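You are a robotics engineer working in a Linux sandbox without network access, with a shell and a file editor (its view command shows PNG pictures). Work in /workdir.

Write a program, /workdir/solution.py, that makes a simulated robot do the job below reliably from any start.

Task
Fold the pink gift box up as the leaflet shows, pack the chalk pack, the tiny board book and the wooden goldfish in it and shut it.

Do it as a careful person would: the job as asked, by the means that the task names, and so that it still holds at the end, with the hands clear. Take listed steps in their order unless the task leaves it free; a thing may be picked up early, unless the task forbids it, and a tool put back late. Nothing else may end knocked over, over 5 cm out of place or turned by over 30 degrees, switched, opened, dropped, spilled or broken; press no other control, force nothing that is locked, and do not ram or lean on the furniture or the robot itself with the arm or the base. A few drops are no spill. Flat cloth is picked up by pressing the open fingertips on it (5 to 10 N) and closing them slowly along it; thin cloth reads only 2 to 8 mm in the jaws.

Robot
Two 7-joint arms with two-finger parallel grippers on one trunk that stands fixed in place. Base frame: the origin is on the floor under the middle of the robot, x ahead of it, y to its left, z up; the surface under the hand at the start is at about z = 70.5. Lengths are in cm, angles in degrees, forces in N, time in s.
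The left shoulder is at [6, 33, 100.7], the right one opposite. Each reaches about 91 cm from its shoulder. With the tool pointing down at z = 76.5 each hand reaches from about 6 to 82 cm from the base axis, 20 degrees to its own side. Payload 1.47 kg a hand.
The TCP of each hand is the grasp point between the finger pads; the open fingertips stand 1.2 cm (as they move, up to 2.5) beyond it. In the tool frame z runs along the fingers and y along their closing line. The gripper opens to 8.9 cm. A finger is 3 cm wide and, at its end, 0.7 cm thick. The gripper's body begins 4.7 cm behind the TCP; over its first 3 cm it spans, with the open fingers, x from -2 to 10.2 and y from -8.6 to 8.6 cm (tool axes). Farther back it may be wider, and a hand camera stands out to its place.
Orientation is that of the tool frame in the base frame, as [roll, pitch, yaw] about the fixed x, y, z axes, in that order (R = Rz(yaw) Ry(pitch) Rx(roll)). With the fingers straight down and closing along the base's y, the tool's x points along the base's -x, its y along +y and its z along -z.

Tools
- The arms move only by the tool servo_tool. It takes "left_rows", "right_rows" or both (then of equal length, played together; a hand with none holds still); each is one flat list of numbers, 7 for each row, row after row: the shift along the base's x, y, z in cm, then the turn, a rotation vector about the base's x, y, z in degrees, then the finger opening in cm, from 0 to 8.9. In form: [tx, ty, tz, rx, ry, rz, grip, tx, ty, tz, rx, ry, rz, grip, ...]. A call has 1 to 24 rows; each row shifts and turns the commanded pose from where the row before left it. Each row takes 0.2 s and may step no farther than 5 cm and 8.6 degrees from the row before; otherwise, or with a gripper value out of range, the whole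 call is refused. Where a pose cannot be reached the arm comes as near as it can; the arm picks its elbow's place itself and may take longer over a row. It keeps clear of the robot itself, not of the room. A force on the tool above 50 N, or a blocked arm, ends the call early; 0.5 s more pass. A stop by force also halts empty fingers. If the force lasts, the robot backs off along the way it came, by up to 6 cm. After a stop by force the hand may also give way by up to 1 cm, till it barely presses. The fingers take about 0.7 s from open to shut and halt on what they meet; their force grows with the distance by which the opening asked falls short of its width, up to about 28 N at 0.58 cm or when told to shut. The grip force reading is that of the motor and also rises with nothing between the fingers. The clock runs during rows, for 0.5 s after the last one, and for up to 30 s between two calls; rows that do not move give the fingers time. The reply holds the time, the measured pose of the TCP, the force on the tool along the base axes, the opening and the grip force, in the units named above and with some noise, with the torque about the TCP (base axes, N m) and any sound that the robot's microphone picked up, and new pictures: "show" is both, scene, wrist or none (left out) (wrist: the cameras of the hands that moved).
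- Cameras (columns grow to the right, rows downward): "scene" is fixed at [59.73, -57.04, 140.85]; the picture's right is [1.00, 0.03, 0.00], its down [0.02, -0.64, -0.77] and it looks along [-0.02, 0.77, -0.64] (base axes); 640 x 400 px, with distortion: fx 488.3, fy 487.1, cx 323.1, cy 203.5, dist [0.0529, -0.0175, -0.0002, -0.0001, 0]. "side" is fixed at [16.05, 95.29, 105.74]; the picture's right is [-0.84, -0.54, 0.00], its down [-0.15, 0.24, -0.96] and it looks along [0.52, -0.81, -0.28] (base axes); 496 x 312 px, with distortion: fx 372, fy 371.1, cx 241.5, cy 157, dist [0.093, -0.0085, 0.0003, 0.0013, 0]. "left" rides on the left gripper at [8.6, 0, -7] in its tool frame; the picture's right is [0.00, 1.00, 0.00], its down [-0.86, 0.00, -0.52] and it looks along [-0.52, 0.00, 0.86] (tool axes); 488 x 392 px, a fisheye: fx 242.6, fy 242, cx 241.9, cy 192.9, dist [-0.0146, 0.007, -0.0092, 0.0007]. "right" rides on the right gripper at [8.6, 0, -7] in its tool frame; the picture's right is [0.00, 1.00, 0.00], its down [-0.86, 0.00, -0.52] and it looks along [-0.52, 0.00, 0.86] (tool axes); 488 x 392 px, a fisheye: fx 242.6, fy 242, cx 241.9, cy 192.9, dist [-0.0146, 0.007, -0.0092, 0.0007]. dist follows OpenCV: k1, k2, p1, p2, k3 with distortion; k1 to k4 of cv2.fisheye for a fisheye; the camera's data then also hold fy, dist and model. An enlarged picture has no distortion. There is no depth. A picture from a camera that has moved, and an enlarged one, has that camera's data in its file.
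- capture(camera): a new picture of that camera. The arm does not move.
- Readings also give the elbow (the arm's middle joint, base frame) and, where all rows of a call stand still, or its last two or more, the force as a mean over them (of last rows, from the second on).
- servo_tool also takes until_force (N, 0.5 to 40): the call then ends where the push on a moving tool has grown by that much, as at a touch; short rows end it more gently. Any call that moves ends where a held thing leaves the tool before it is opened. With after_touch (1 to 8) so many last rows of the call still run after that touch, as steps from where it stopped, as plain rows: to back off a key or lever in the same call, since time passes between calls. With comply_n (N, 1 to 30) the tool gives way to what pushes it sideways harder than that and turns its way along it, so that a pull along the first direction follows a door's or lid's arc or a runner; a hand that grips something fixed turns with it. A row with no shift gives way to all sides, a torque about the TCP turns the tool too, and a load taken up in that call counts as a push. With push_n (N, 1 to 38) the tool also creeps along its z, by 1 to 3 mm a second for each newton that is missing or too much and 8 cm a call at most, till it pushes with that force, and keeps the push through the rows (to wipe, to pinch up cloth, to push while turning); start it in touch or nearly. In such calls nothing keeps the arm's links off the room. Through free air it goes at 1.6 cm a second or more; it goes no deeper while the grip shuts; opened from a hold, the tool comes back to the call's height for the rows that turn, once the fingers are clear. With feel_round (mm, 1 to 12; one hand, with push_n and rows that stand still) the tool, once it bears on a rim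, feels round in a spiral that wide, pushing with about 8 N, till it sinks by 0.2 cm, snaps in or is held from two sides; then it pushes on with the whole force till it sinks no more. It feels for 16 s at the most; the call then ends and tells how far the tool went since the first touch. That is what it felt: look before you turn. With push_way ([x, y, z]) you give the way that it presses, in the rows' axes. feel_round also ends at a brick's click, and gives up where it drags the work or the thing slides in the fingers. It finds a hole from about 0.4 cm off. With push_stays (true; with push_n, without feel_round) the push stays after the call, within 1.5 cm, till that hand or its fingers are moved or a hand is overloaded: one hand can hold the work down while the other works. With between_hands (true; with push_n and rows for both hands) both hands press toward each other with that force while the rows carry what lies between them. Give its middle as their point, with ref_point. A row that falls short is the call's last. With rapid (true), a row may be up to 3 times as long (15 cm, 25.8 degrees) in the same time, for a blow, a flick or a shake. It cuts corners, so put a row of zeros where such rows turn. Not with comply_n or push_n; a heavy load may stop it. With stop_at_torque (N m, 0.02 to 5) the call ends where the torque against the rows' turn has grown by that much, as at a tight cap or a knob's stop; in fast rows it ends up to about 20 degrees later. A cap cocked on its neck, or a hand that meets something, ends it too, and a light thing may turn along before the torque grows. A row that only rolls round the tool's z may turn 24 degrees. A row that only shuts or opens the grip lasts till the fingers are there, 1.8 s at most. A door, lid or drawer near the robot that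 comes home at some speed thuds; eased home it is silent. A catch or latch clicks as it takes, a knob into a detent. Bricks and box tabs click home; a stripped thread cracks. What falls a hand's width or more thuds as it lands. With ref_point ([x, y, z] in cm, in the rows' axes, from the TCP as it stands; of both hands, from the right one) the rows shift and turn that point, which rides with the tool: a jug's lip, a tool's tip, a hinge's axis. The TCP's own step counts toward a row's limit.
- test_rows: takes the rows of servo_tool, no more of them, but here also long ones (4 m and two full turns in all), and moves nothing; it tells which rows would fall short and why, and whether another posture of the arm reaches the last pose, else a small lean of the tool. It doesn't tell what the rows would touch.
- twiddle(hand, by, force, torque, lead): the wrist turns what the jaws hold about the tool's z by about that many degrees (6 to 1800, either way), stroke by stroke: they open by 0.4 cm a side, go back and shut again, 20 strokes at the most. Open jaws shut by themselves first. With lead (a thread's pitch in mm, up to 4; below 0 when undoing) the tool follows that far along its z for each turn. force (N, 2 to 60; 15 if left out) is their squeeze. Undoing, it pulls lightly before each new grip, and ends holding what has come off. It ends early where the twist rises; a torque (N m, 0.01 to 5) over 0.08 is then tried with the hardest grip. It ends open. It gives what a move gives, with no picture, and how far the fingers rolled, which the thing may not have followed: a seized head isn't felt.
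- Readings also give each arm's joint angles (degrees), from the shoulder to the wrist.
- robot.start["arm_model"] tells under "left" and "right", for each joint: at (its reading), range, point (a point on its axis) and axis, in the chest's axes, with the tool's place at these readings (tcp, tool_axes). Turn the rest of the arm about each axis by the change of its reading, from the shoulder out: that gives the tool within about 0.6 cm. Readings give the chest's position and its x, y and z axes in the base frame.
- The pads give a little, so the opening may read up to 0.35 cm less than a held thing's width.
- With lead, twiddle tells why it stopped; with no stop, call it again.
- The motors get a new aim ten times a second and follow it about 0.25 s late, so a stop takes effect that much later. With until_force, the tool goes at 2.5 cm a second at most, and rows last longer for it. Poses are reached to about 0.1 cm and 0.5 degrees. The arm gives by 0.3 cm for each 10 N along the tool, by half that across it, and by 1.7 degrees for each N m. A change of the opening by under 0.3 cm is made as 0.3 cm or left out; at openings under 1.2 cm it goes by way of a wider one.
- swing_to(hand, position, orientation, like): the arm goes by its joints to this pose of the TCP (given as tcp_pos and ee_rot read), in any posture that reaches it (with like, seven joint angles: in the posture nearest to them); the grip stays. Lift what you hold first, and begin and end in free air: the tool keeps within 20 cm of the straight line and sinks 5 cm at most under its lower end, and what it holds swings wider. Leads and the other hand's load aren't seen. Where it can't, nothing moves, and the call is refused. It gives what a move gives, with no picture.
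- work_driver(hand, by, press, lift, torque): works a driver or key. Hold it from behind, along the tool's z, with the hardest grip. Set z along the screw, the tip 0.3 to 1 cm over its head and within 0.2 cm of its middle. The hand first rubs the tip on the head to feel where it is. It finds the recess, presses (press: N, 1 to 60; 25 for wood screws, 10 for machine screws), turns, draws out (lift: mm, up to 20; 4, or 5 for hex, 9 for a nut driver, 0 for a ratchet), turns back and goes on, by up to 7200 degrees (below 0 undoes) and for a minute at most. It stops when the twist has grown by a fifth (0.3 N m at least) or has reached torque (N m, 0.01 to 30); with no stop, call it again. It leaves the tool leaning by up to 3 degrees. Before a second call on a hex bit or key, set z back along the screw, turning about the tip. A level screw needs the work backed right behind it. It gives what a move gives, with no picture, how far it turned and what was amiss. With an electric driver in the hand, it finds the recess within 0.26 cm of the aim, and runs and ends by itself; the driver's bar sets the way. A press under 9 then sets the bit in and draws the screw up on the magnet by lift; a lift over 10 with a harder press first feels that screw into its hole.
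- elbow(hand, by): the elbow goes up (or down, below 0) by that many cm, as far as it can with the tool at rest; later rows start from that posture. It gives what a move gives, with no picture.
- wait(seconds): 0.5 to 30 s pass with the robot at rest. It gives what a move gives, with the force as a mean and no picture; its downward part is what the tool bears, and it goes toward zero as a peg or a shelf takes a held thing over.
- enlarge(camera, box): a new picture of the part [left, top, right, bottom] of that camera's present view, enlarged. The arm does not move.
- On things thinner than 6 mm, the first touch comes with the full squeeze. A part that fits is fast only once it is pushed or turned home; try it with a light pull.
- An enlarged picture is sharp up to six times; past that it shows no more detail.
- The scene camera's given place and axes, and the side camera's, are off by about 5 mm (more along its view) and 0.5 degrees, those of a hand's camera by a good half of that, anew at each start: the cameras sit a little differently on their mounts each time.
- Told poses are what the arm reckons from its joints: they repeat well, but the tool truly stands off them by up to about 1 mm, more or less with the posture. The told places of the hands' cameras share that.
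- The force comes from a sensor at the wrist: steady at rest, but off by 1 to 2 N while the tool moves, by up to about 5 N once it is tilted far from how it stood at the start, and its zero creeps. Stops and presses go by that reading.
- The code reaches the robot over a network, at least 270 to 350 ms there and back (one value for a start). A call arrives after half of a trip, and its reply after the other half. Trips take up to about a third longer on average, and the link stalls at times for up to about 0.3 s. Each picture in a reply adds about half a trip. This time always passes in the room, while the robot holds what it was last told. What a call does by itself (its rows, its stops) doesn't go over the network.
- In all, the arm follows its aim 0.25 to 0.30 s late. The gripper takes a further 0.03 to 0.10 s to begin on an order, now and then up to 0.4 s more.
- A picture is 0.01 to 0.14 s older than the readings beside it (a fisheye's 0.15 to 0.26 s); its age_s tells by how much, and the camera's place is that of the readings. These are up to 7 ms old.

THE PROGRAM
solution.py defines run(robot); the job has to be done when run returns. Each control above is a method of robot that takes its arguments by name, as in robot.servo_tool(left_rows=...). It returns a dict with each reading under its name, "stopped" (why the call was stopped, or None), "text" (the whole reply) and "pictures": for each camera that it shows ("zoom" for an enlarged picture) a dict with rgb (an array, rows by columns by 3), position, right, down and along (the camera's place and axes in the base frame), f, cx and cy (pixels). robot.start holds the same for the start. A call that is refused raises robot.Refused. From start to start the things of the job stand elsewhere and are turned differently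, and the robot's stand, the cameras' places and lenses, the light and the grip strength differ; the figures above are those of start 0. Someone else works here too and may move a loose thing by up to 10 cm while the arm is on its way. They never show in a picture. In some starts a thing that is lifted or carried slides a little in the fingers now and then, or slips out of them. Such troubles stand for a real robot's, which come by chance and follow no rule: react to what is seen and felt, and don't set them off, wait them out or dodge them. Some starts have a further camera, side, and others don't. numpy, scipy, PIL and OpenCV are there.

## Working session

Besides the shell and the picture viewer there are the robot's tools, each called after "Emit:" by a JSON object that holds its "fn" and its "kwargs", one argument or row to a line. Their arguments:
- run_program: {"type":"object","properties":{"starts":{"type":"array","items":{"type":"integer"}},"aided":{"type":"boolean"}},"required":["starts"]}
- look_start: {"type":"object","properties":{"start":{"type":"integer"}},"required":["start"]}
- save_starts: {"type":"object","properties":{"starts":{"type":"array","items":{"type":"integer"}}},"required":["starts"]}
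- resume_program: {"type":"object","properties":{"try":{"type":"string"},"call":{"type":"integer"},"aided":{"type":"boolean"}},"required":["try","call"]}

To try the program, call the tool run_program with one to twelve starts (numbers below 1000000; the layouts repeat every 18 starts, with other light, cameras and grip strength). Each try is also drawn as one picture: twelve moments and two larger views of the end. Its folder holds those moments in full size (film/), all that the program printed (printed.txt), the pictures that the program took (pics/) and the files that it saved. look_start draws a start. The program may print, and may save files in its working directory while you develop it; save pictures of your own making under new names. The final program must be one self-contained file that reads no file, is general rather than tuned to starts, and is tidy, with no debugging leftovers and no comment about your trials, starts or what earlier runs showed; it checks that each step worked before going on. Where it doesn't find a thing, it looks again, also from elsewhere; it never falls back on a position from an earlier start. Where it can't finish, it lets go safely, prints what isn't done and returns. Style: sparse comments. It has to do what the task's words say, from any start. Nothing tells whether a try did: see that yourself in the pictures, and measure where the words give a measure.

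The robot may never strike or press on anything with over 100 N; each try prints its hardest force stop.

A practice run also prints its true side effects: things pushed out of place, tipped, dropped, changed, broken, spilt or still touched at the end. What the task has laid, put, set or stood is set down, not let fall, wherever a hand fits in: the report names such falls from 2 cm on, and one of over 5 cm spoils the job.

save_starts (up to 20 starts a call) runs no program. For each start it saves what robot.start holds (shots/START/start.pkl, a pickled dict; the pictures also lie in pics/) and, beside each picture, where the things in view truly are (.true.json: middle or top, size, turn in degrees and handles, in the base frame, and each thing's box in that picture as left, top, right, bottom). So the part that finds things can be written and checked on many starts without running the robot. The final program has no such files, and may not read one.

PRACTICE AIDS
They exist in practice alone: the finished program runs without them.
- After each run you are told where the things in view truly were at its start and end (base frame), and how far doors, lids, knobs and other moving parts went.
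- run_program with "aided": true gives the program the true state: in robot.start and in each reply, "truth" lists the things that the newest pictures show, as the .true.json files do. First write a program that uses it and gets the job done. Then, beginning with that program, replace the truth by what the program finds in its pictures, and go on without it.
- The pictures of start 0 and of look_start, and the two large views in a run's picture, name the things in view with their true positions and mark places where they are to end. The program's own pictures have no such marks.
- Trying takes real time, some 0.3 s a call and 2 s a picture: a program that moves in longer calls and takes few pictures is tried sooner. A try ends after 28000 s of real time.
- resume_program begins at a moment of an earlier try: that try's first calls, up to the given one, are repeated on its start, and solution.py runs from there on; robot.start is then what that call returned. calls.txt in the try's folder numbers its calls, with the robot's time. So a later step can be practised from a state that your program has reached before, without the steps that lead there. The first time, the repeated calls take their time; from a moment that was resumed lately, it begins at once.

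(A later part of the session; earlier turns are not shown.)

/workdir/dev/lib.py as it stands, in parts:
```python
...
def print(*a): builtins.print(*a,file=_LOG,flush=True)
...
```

```bash
cd /workdir; cat dev/e5.py; cat dev/e7.py; cat dev/e4.py
```

```text
def run(robot):
    b=Bot(robot); B=Box((60.1,20.5),-2); b.grip['left']=g=5.5; b.grip['right']=0; h='left'
    n=V(-1,0,0); E=V(-11.15,3,0); R=tool(90,5,180); off=V(0,np.sign(R[:,1]@n)*g/2,0)
    at=lambda d,z,w=g: B.at(E+n*d+V(0,0,z),R,w,off*w/g)
    b.cmd[h]=at(-.45,.07)[:2]
    L=5.75
    for a in (0,4,8,12,16,20,24,28,32,36,40,45,50):
        r=L-.8-min(.6,a*.05)
        b.go(left=[at(r*cosd(a)-L,.07+r*sind(a)+min(.6,a*.06))],step=.2,rest=3,log='a %d'%a,show='scene')
        if a>8 and 'fw' not in b.angles(): return
    def arc(a,r,w=5.5): return at(r*cosd(a)-L+.14*sind(a),r*sind(a)+.14-.14*cosd(a),w)
    b.go(left=[at(-3.4,3.9)],step=.4,rest=3,log='on',show='scene')
    b.go(left=[at(0.5,3.2),at(0.5,2,2.5)],step=.4,rest=3,log='off',show='scene')
    a0=30
    for a in (60,75,90,105,120,135):
        b.go(left=[arc(x,4.6,2.5) for x in np.arange(a0,a+1,5)],step=.5,rest=5,log='arc %d'%a,show='scene')
        b.go(left=[arc(x,4.6,2.5) for x in (a-5,a-10)],step=.5,rest=5,log='     -10',show='scene')
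        a0=max(25,a-55)
        b.go(left=[arc(x,4.6,2.5) for x in np.arange(a-10,a0-1,-5)],step=.5,rest=3,log='     back %d'%a0,show='scene')
    b.go(left=[at(-4,9,2.5)],rest=3,log='free',show='scene')
    b.take(robot.wait(seconds=20)); print(look(b))
    b.zoom('scene',B.P(-4,2,3),14)
def run(robot):
    b=Bot(robot); B=Box((61.0,20.3),-3.7); b.grip['left']=0; g=2.5; b.grip['right']=0; h='left'
    n=V(-1,0,0); E=V(-5.4,7,0); R=tool(90,15,90); off=V(0,np.sign(R[:,1]@n)*g/2,0)
    at=lambda d,z,w=g: B.at(E+n*d+V(0,0,z),R,w,off*w/g)
    def arc(a,r=4.6): return at(r*cosd(a)+.14*sind(a),r*sind(a)+.14-.14*cosd(a)+.3)
    def rep(tag,a):
        F=b.F(h); print(tag,a,'M=%.1f'%(4.6*(-F[0]*sind(a)-F[2]*cosd(a))),F.round(2),b.angles())
    def sweep(a0,a1,tag,st=.6):
        b.go(left=[arc(x) for x in np.linspace(a0,a1,int(abs(a1-a0)/6)+2)],step=st,rest=4,show='scene'); rep(tag,a1)
    b.go(left=[at(3.8,9),arc(45)],rest=2,log='in',show='scene')
    sweep(45,90,'to'); sweep(90,45,'   free')
    sweep(45,123,'to')
    for i in range(2):
        b.take(robot.wait(seconds=15)); rep('   dwell',123)
    sweep(123,45,'   free')
    for a in (140,155,170):
        sweep(45,a,'to')
        x=a
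        for y in (a-10,a-25,a-45,a-65): sweep(x,y,'     back'); x=y
        sweep(x,45,'   free')
    b.take(robot.wait(seconds=20)); print('20 s',look(b))
    sweep(45,183,'to'); b.zoom('scene',B.P(-4,2,3),12); sweep(183,45,'   free')
    b.go(left=[at(3.5,9)],rest=3,log='free',show='scene')
    b.take(robot.wait(seconds=30)); print(look(b))
def lift(b,B,h,E,n,L,cam,g=5.5,lean=5,over=0.45,slope=0.25,rise=1.5,step=.4):
    n=V(*n,0); E=V(*E,0); az=np.degrees(np.arctan2(n[1],n[0]))
    R=tool(az+cam*90,lean,az); off=V(0,np.sign(R[:,1]@n)*g/2,0)
    at=lambda d,z,w=g: B.at(E+n*d+V(0,0,z),R,w,off*w/g)
    def now():
        p,Q=b.pose(h); e=B.inv(p+Q@(V(0,0,tip_len(g))+off))-E; return e@n,e[2]
    b.go(**{h:[at(.7,12),at(.7,.8)]},rest=1)
    b.go(**{h:[at(.7,-.3)]},step=.15,until_force=2.5)
    z0=now()[1]-0.03; print('table',z0)
    b.go(**{h:[at(.7,z0),at(-over,z0)]},step=.2,rest=3); b.log('edge')
    b.go(**{h:[at((L-over)*cosd(a)-L,z0+(L-over)*sind(a)+.15) for a in np.arange(4,41,4)]},step=step,rest=3,log='lift',show='scene')
    return at
def run(robot):
    b=Bot(robot); B=true_box(robot.start)
    Rh=tool(0,45,-90)
    swing(b,'right',B.at((0,-15,25),Rh,0))
    swing(b,'left',B.at((-12,8,25),tool(90),5))
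    hold(b,B,'right',(2.5,2),Rh,N=25)
    look(b); B=true_box(b.last); print(B.c,B.phi)
    at=lift(b,B,'left',(-11.15,3),(-1,0),5.75,-1)
    L=5.75
    if 'fw' not in b.angles(): return
    def arc(a,r,w=5.5): return at(r*cosd(a)-L+.14*sind(a),r*sind(a)+.14-.14*cosd(a),w)
    b.go(left=[at(-2.2,3.5)],step=.4,rest=3,log='on',show='scene')
    b.go(left=[at(0.5,3.2),at(0.5,2,2.5)],step=.4,rest=3,log='off',show='scene')
    a0=35
    for a in (60,75,90,105,120,135):
        b.go(left=[arc(x,4.6,2.5) for x in np.arange(a0,a+1,5)],step=.5,rest=5,log='arc %d'%a,show='scene')
        b.go(left=[arc(x,4.6,2.5) for x in (a-5,a-10)],step=.5,rest=5,log='     -10',show='scene')
        a0=max(25,a-55)
        b.go(left=[arc(x,4.6,2.5) for x in np.arange(a-10,a0-1,-5)],step=.5,rest=3,log='     back %d'%a0,show='scene')
    b.go(left=[at(-4,9,2.5)],rest=3,log='free',show='scene')
    b.take(robot.wait(seconds=20)); print(look(b))
    b.zoom('scene',B.P(-4,2,3),14)
```

View /workdir/start0/pics/000_scene.png

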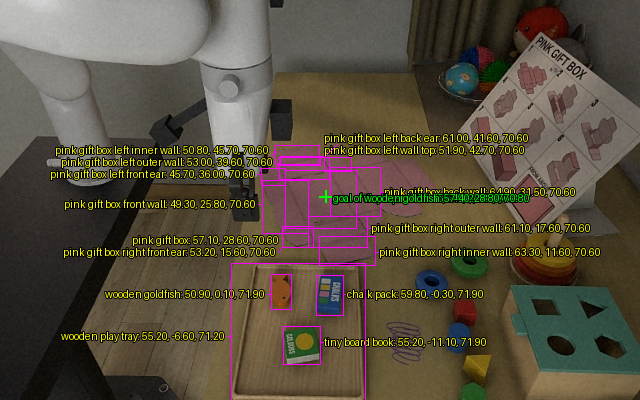

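```bash
cd /workdir; ls v runs/017_start11 runs/017_start11/pics runs/017_start11/film; cat runs/017_start11/log.txt; cat shots/11/pics/*scene.true.json | python3 -c "
import json,sys
d=json.load(sys.stdin)
for t in (d if isinstance(d,list) else d.get('things',d)): print(t)
"
```

```text
runs/017_start11:
calls.txt
film
film.png
log.txt
pics
printed.txt
solution.py

runs/017_start11/film:
00_132s.png
01_188s.png
02_242s.png
03_303s.png
04_318s.png
05_362s.png
06_371s.png
07_385s.png
08_401s.png
09_412s.png
10_454s.png
11_488s.png

runs/017_start11/pics:
117_scene.json
117_scene.png
118_scene.json
118_scene.png
119_scene.json
119_scene.png
120_scene.json
120_scene.png
121_scene.json
121_scene.png
125_scene.json
125_scene.png
126_scene.json
126_scene.png
127_scene.json
127_scene.png
128_scene.json
128_scene.png
129_scene.json
129_scene.png
130_scene.json
130_scene.png
131_scene.json
131_scene.png
132_scene.json
132_scene.png
133_scene.json
133_scene.png
134_scene.json
134_scene.png
135_scene.json
135_scene.png
136_scene.json
136_scene.png
137_scene.json
137_scene.png
139_scene.json
139_scene.png
140_scene.json
140_scene.png
141_scene.json
141_scene.png
142_scene.json
142_scene.png
143_scene.json
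143_scene.png
144_scene.json
144_scene.png
146_scene.json
146_scene.png
148_scene.json
148_scene.png
149_zoom.json
149_zoom.png
151_scene.json
151_scene.png
152_scene.json
152_scene.png
155_scene.json
155_scene.png

v:
blank.jpg
grip.jpg
lay.jpg
leaf.jpg
rect.jpg
sheet_left_0.jpg
sheet_left_1.jpg
sheet_right_0.jpg
sheet_right_1.jpg
sheet_scene_0.jpg
sheet_scene_1.jpg
in t 305.8 l err [-0.01, 0.05, 0.01] [0.1, -0.3, -0.0] F [0.46, -0.18, 0.29] w 2.52 fw=66
to 90 M=7.3 [-1.58 -0.14  0.99] fw=89
   free 45 M=-2.3 [ 0.14 -0.41  0.58] fw=66
to 123 M=14.0 [-2.25  0.75  2.11] fw=121
   dwell 123 M=13.5 [-2.26  1.03  1.91] fw=121
   dwell 123 M=13.1 [-2.25  1.12  1.76] fw=121
   free 45 M=-1.9 [ 0.16 -0.24  0.42] fw=70
to 140 M=28.8 [-3.77  0.09  5.  ] fw=137 lfe=-4 rfe=-4
     back 130 M=9.7 [-0.93  0.82  2.17] fw=128 lfe=-1 rfe=-1
     back 115 M=7.7 [-1.7   0.49  0.31] lfe=-1 fw=113 rfe=-1
     back 95 M=3.2 [-0.7  -0.35  0.05] lfe=-1 fw=94 rfe=-1
     back 75 M=-0.4 [-0.03 -0.14  0.41] lfe=-1 fw=78 rfe=-1
   free 45 M=-2.9 [ 0.2  -0.29  0.7 ] lfe=-1 fw=73 rfe=-1
to 155 M=73.7 [-9.23  1.12 13.38] fw=147 lfe=-28 rfe=-28
     back 145 M=18.9 [-1.74  0.3   3.79] fw=142 lfe=-20 rfe=-20
     back 130 M=7.1 [-0.52  0.49  1.78] fw=128 lfe=-11 rfe=-11
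     back 110 M=3.9 [-0.74 -0.13  0.45] lfe=-11 fw=109 rfe=-11
     back 90 M=1.3 [-0.28 -0.31  0.22] lfe=-11 fw=90 rfe=-11
   free 45 M=-3.3 [ 0.38 -0.52  0.62] lfe=-11 fw=74 rfe=-11
to 170 M=70.6 [-8.11 -0.15 14.15] lfe=-72 fw=160 rfe=-74
     back 160 M=25.5 [-3.05 -0.26  4.8 ] lfe=-66 fw=157 rfe=-67
     back 145 M=8.9 [-0.47 -0.4   2.02] fw=143 lfe=-38 rfe=-38
     back 125 M=5.6 [-1.25 -0.65  0.34] lfe=-38 fw=124 rfe=-38
     back 105 M=1.7 [-0.25 -0.37  0.52] lfe=-38 fw=105 rfe=-38
   free 45 M=-24.1 [ 3.88 -1.24  3.52] lfe=-37 fw=80 rfe=-38
20 s lfe=-37 fw=80 rfe=-38
to 183 M=136.6 [-15.77   0.35  30.56] lfe=-75 fw=162 rfe=-79
   free 45 M=-26.8 [ 4.39 -1.36  3.84] lfe=-42 fw=81 rfe=-44
free t 456.0 l err [0.03, 0.01, 0.05] [0.2, -0.1, 0.0] F [-0.02, 0.09, 0.37] w 2.52 fw=81 lfe=-42 rfe=-43
fw=81 lfe=-42 rfe=-43
{'name': 'pink gift box', 'centre': [59.7, 20.1, 70.6], 'size': [17.6, 10.8, 0.3], 'yaw': -92.0, 'tilt': 0, 'foot_top_z': [70.5, 70.8], 'box': [338, 238, 413, 307]}
{'name': 'chalk pack', 'centre': [56.6, -21.5, 71.9], 'size': [7.5, 4.2, 1.6], 'yaw': 86.0, 'tilt': 0, 'foot_top_z': [71.1, 72.7], 'box': [416, 157, 438, 178]}
{'name': 'pink gift box inside', 'top': [60.1, 20.1, 70.8], 'size': [13.2, 8.1], 'yaw': -92.0}
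{'name': 'tiny board book', 'centre': [61.0, -10.7, 71.9], 'size': [5.2, 5.2, 1.7], 'yaw': 103.0, 'tilt': 0, 'foot_top_z': [71.1, 72.8], 'box': [392, 177, 413, 195]}
{'name': 'wooden goldfish', 'centre': [65.5, -21.7, 71.9], 'size': [6.7, 3.6, 1.6], 'yaw': 99.0, 'tilt': 0, 'foot_top_z': [71.1, 72.7], 'box': [387, 152, 401, 170]}
{'name': 'pink gift box front wall', 'centre': [51.4, 20.3, 70.6], 'moves': 'turns', 'axis': [0.03, 1.0, 0.0], 'pivot': [54.3, 20.2, 70.6], 'now': 0.0, 'shut_open': [90.0, 0.0], 'box': [393, 250, 439, 316]}
{'name': 'pink gift box right front ear', 'centre': [51.2, 9.4, 70.6], 'handles': [[51.6, 7.6, 70.6]], 'moves': 'turns', 'axis': [-1.0, 0.03, 0.0], 'pivot': [51.1, 11.8, 70.6], 'now': -0.0, 'shut_open': [90.0, 0.0], 'box': [413, 237, 440, 257]}
{'name': 'pink gift box left front ear', 'centre': [51.9, 31.2, 70.6], 'handles': [[52.3, 33.0, 70.6]], 'moves': 'turns', 'axis': [1.0, -0.03, 0.0], 'pivot': [51.6, 28.8, 70.6], 'now': -0.0, 'shut_open': [90.0, 0.0], 'box': [388, 307, 422, 332]}
{'name': 'pink gift box right outer wall', 'centre': [59.4, 8.3, 70.6], 'moves': 'turns', 'axis': [-1.0, 0.03, 0.0], 'pivot': [59.5, 11.2, 70.6], 'now': -0.0, 'shut_open': [90.0, 0.0], 'box': [364, 222, 418, 249]}
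{'name': 'wooden play tray', 'centre': [61.0, -15.2, 71.2], 'size': [27.0, 20.0, 1.4], 'yaw': 91.0, 'tilt': 0, 'foot_top_z': [70.5, 71.9], 'box': [355, 146, 450, 217]}
{'name': 'pink gift box right wall top', 'centre': [59.3, 5.1, 70.6], 'moves': 'turns', 'axis': [-1.0, 0.03, 0.0], 'pivot': [59.3, 5.4, 70.6], 'now': 0.0, 'shut_open': [90.0, 0.0], 'box': [373, 221, 417, 233]}
{'name': 'pink gift box right inner wall', 'centre': [59.2, 1.9, 70.6], 'handles': [[59.1, -0.2, 70.6]], 'moves': 'turns', 'axis': [-1.0, 0.03, 0.0], 'pivot': [59.3, 4.8, 70.6], 'now': 0.0, 'shut_open': [90.0, 0.0], 'box': [374, 208, 421, 231]}
{'name': 'pink gift box left outer wall', 'centre': [60.0, 31.8, 70.6], 'moves': 'turns', 'axis': [1.0, -0.03, 0.0], 'pivot': [60.0, 28.9, 70.6], 'now': -0.0, 'shut_open': [90.0, 0.0], 'box': [327, 292, 392, 331]}
{'name': 'pink gift box back wall', 'centre': [68.0, 19.8, 70.6], 'moves': 'turns', 'axis': [-0.03, -1.0, 0.0], 'pivot': [65.1, 19.9, 70.6], 'now': -0.0, 'shut_open': [90.0, 0.0], 'box': [311, 233, 364, 292]}
{'name': 'pink gift box left wall top', 'centre': [60.1, 35.1, 70.6], 'moves': 'turns', 'axis': [1.0, -0.03, 0.0], 'pivot': [60.1, 34.7, 70.6], 'now': 0.0, 'shut_open': [90.0, 0.0], 'box': [328, 314, 382, 332]}
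{'name': 'pink gift box right back ear', 'centre': [67.6, 9.0, 70.6], 'handles': [[67.1, 7.2, 70.6]], 'moves': 'turns', 'axis': [-1.0, 0.03, 0.0], 'pivot': [67.8, 11.3, 70.6], 'now': 0.0, 'shut_open': [90.0, 0.0], 'box': [340, 221, 368, 238]}
```

View /workdir/v/leaf.jpg

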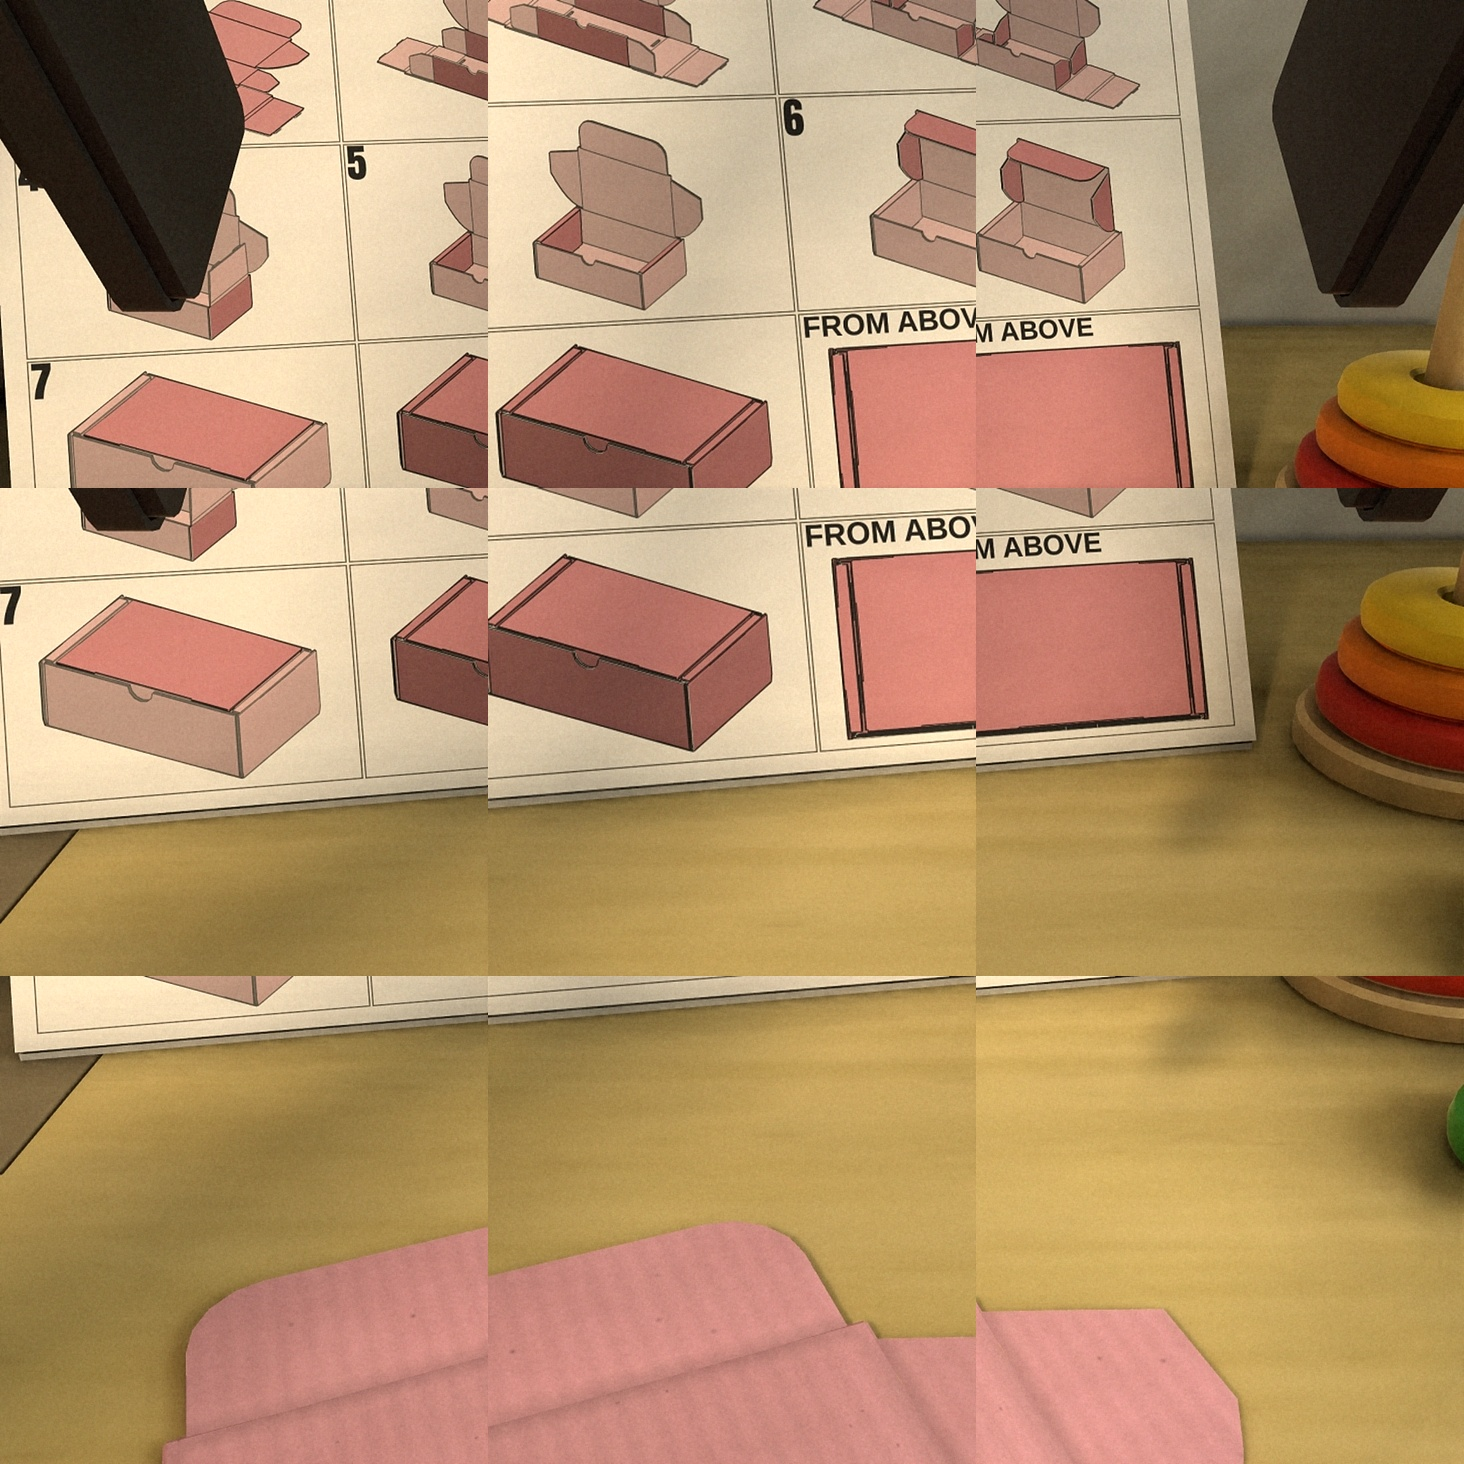

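View /workdir/v/blank.jpg

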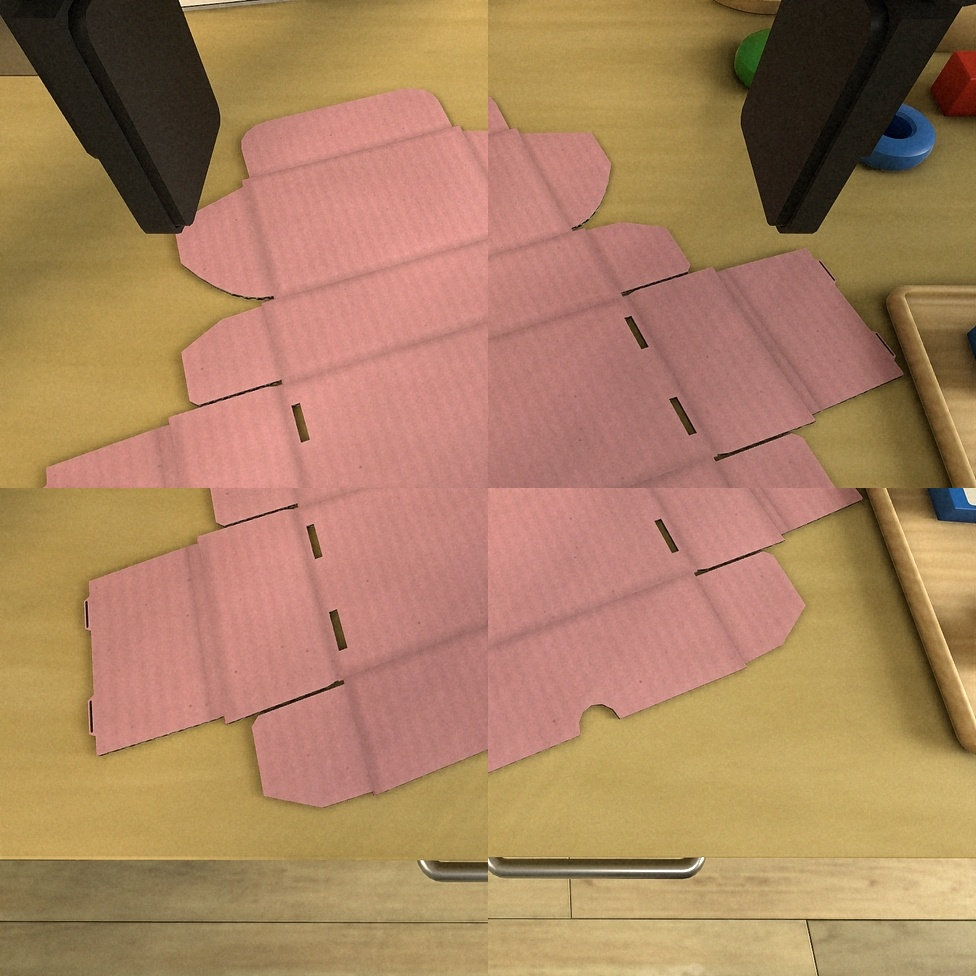

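View /workdir/v/lay.jpg

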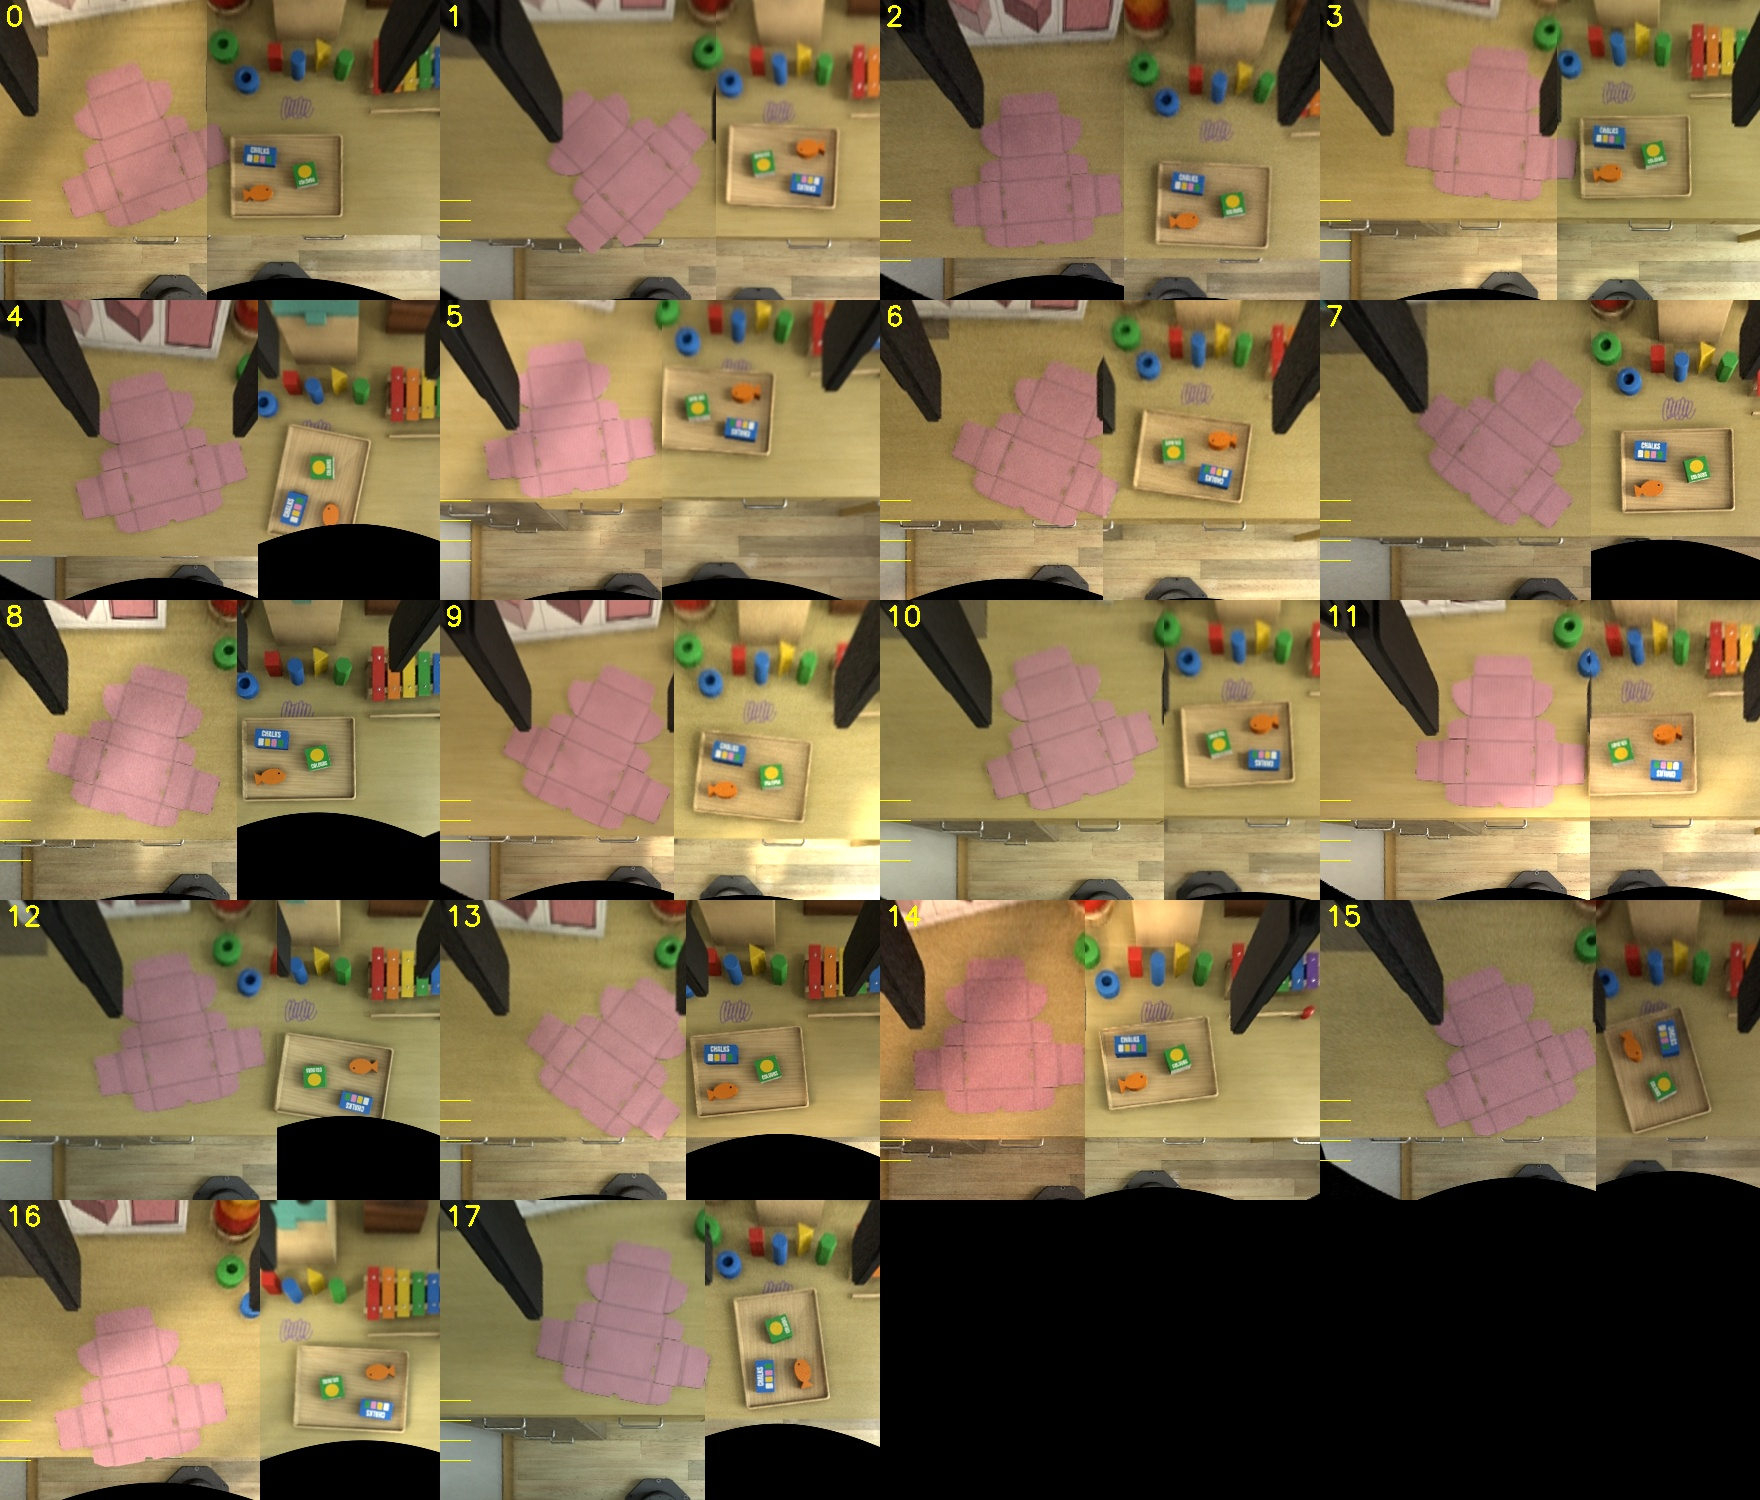

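View /workdir/v/grip.jpg

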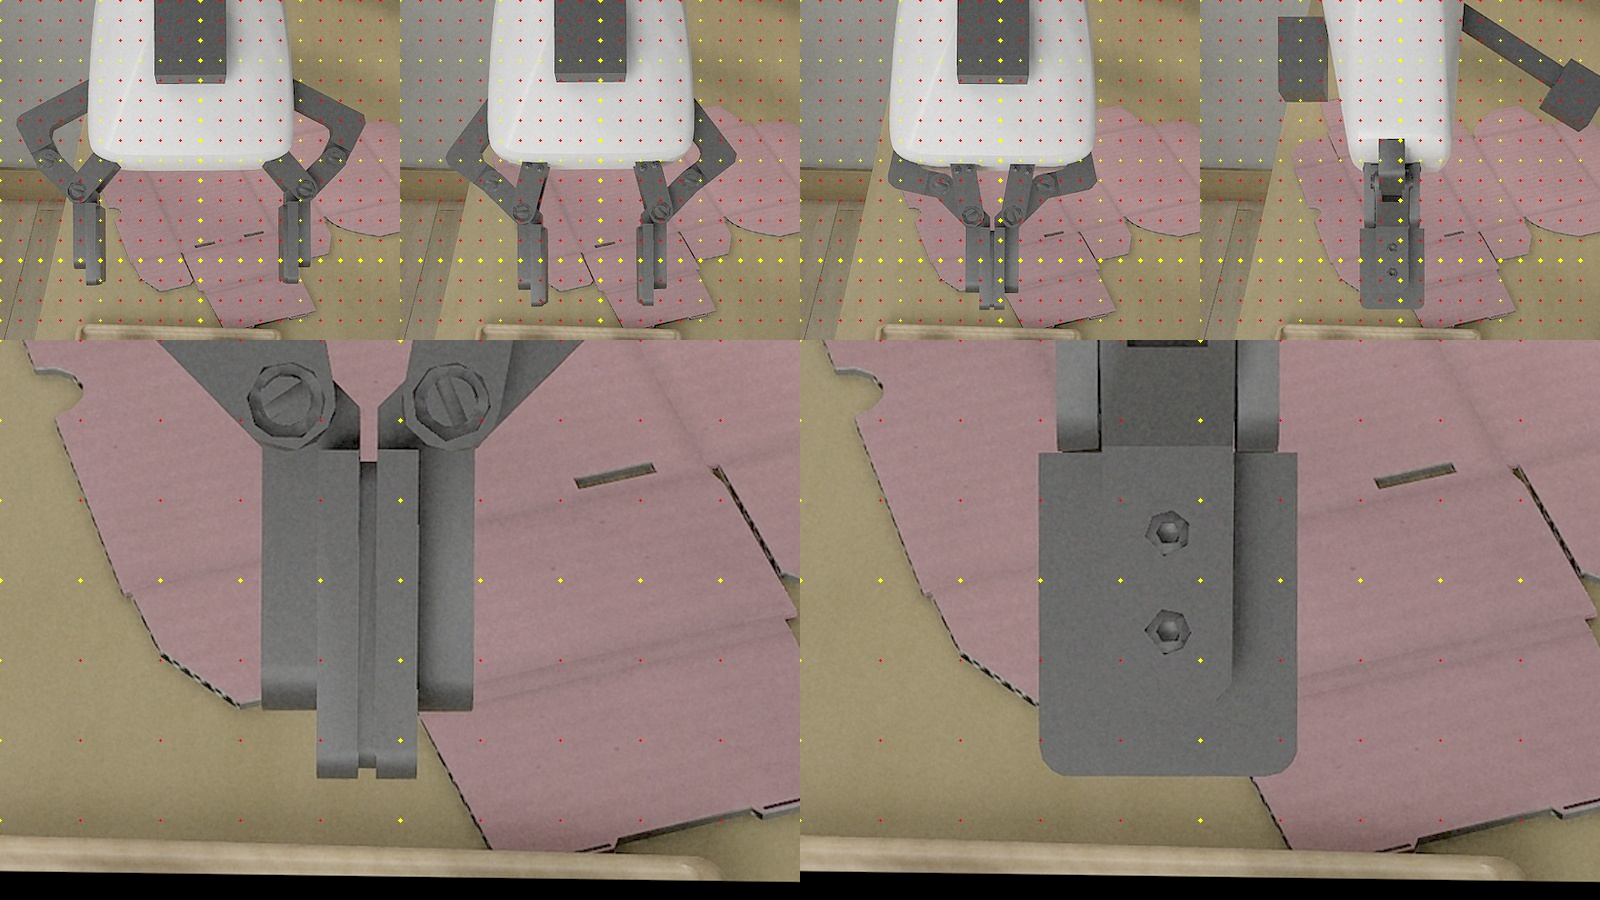

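```bash
cd /workdir; cat tools_lay.py | head -40; python3 - <<'E'
import json,pickle,numpy as np,glob
edge={2:35,4:35,16:35,3:45,6:45,10:45,11:45,17:45,5:50}
for s in range(18):
    T={}
    for f in glob.glob(f'shots/{s}/pics/*.true.json'):
        d=json.load(open(f))
        for t in (d if isinstance(d,list) else d.get('things',d)): T[t['name']]=t
    b=T['pink gift box']; tr=T['wooden play tray']
    a=np.radians(tr['yaw']); R=np.array([[np.cos(a),-np.sin(a)],[np.sin(a),np.cos(a)]])
    C=np.array([tr['centre'][:2]+R@[i*13.5,j*10] for i in(-1,1) for j in(-1,1)])
    st=pickle.load(open(f'shots/{s}/start.pkl','rb'))
    print(s,'edge',edge.get(s,40.5),'box',b['centre'][:2],round((b['yaw']+90+180)%360-180),'tray',tr['centre'][:2],tr['yaw'],'ymax %.1f x %.0f..%.0f'%(C[:,1].max(),C[:,0].min(),C[:,0].max()),'dR %.0f'%np.hypot(b['centre'][0]-6,b['centre'][1]+33),st['chest position'],np.round(st['arm_model']['left']['point'][0],1), list(st['pictures']))
print(st['arm_model']['left'])
E
```

```text
import sys; sys.path.insert(0,'dev')
import pickle, numpy as np, cv2, json
exec(open('dev/lib.py').read().replace("_LOG=open('log.txt','w')","_LOG=sys.stdout"))
S=4; ims=[]
X,Y=np.meshgrid(np.arange(100,25,-1/S),np.arange(65,-45,-1/S),indexing='ij'); W=np.dstack([X,Y,0*X+70.5])
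for s in range(18):
    d=pickle.load(open(f'shots/{s}/start.pkl','rb'))
    out=np.zeros(X.shape+(3,),np.uint8)
    for h in ('left','right'):
        c=d['pictures'][h]; p=project(c,W).astype('f'); im=cv2.remap(c['rgb'],p[...,0],p[...,1],cv2.INTER_LINEAR)
        mid=(d['left_tcp_pos'][1]+d['right_tcp_pos'][1])/2
        m=(Y>mid) if h=='left' else (Y<=mid); out[m]=im[m]
    out=np.clip(out[:,:,::-1]*1.6,0,255).astype(np.uint8)
    for x in (35,40,45,50): cv2.line(out,(0,(100-x)*S),(30,(100-x)*S),(0,255,255),1)
    cv2.putText(out,str(s),(5,25),0,0.9,(0,255,255),2); ims.append(out)
ims+= [ims[0]*0]*2
cv2.imwrite('v/lay.jpg',np.vstack([np.hstack(ims[r*4:r*4+4]) for r in range(5)]))
0 edge 40.5 box [57.1, 28.6] 20 tray [55.2, -6.6] -90.0 ymax 6.9 x 45..65 dR 80 [-0.01, -0.01, 100.71] [ 6. 33.  0.] ['scene', 'right', 'left', 'side']Traceback (most recent call last):
  File "<stdin>", line 8, in <module>
KeyError: 'wooden play tray'
```

```bash
cd /workdir; python3 - <<'E'
import json,pickle,numpy as np,glob
edge={2:35,4:35,16:35,3:45,6:45,10:45,11:45,17:45,5:50}
for s in range(18):
    T={}
    for f in glob.glob(f'shots/{s}/pics/*.true.json'):
        d=json.load(open(f))
        for t in (d if isinstance(d,list) else d.get('things',d)): T[t['name']]=t
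    b=T['pink gift box']; tr=T.get('wooden play tray')
    st=pickle.load(open(f'shots/{s}/start.pkl','rb'))
    txt=''
    if tr:
        a=np.radians(tr['yaw']); R=np.array([[np.cos(a),-np.sin(a)],[np.sin(a),np.cos(a)]])
        C=np.array([tr['centre'][:2]+R@[i*13.5,j*10] for i in(-1,1) for j in(-1,1)])
        txt='tray %s %s ymax %.1f x %.0f..%.0f'%(tr['centre'][:2],tr['yaw'],C[:,1].max(),C[:,0].min(),C[:,0].max())
    print(s,'edge',edge.get(s,40.5),'box',b['centre'][:2],round((b['yaw']+90+180)%360-180),txt,'dR %.0f'%np.hypot(b['centre'][0]-6,b['centre'][1]+33),'side' in st['pictures'],np.round(st['pictures']['scene']['position']))
print(st['arm_model']['left'])
E
```

```text
0 edge 40.5 box [57.1, 28.6] 20 tray [55.2, -6.6] -90.0 ymax 6.9 x 45..65 dR 80 True [ 60. -57. 141.]
1 edge 40.5 box [54.9, 15.7] 45  dR 69 True [ 57.  81. 147.]
2 edge 35 box [50.4, 26.2] 5 tray [48.8, -18.2] -93.0 ymax -4.2 x 38..59 dR 74 True [ 37.  89. 135.]
3 edge 45 box [62.2, 22.4] -5 tray [60.6, -13.5] -89.0 ymax 0.2 x 50..71 dR 79 True [ 42.  97. 142.]
4 edge 35 box [55.0, 25.2] 15 tray [53.7, -15.2] -11.0 ymax -2.8 x 39..69 dR 76 True [  6. -39. 152.]
5 edge 50 box [63.4, 33.1] 9 tray [71.7, -4.2] 86.0 ymax 10.0 x 61..83 dR 88 True [ 80.  96. 147.]
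6 edge 45 box [58.2, 26.5] -22 tray [61.1, -13.0] 82.0 ymax 1.8 x 49..73 dR 79 True [ 55.  73. 163.]
7 edge 40.5 box [59.5, 21.7] -38 tray [56.9, -23.8] -88.0 ymax -10.0 x 46..67 dR 77 True [ 48.  65. 158.]
8 edge 40.5 box [57.3, 31.6] -16 tray [60.7, -9.7] -89.0 ymax 4.0 x 50..71 dR 82 True [ 40.  86. 154.]
9 edge 40.5 box [57.0, 28.5] -25 tray [55.7, -12.4] -96.0 ymax 2.1 x 44..67 dR 80 True [ 49. -61. 134.]
10 edge 45 box [61.6, 17.0] 18 tray [63.3, -24.1] 93.0 ymax -10.1 x 53..74 dR 75 True [ 76.  82. 148.]
11 edge 45 box [59.7, 20.1] -2 tray [61.0, -15.2] 91.0 ymax -1.5 x 51..71 dR 76 True [ 47.  93. 141.]
12 edge 40.5 box [59.5, 20.1] 11 tray [54.8, -17.9] 82.0 ymax -3.1 x 43..67 dR 75 True [ 26.  84. 148.]
13 edge 40.5 box [56.2, 24.7] -36 tray [57.2, -12.8] -85.0 ymax 1.5 x 46..68 dR 76 True [ 14. -25. 163.]
14 edge 40.5 box [58.1, 35.4] 2 tray [59.0, -4.5] -83.0 ymax 10.1 x 47..71 dR 86 True [ 33.  72. 158.]
15 edge 40.5 box [55.4, 17.2] 22 tray [57.3, -19.5] -164.0 ymax -6.2 x 42..73 dR 70 True [ 50.  83. 144.]
16 edge 35 box [46.2, 30.3] 10 tray [52.8, -23.1] 87.0 ymax -9.1 x 42..63 dR 75 True [ -40. -145.  223.]
17 edge 45 box [61.1, 19.3] -11 tray [63.1, -19.8] 7.0 ymax -8.2 x 48..78 dR 76 True [ 48.  73. 153.]
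{'at': [39.28, -14.97, -14.3, 122.72, -3.88, 71.78, -153.35], 'range': [[-175.0, 175.0], [-116.0, 118.0], [-175.0, 175.0], [-3.0, 181.0], [-175.0, 175.0], [-95.0, 178.0], [-175.0, 175.0]], 'point': [[6.0, 33.0, 0.0], [6.0, 33.0, 0.0], [0.14, 37.79, 28.31], [4.77, 35.68, 29.62], [36.24, 20.47, 26.3], [36.24, 20.47, 26.3], [43.04, 17.06, 16.61]], 'axis': [[0.0, 0.0, -1.0], [0.6332, 0.774, 0.0], [0.2, -0.1636, -0.9661], [0.4289, 0.9011, -0.0638], [-0.8492, 0.4263, 0.3115], [0.4488, 0.8936, 0.0004], [-0.0013, 0.0002, 1.0]], 'slides': [False, False, False, False, False, False, False], 'tcp': [43.06, 17.05, 1.63], 'tool_axes': [[-1.0, 0.0002, -0.0013], [0.0002, 1.0, -0.0002], [0.0013, -0.0002, -1.0]]}
```

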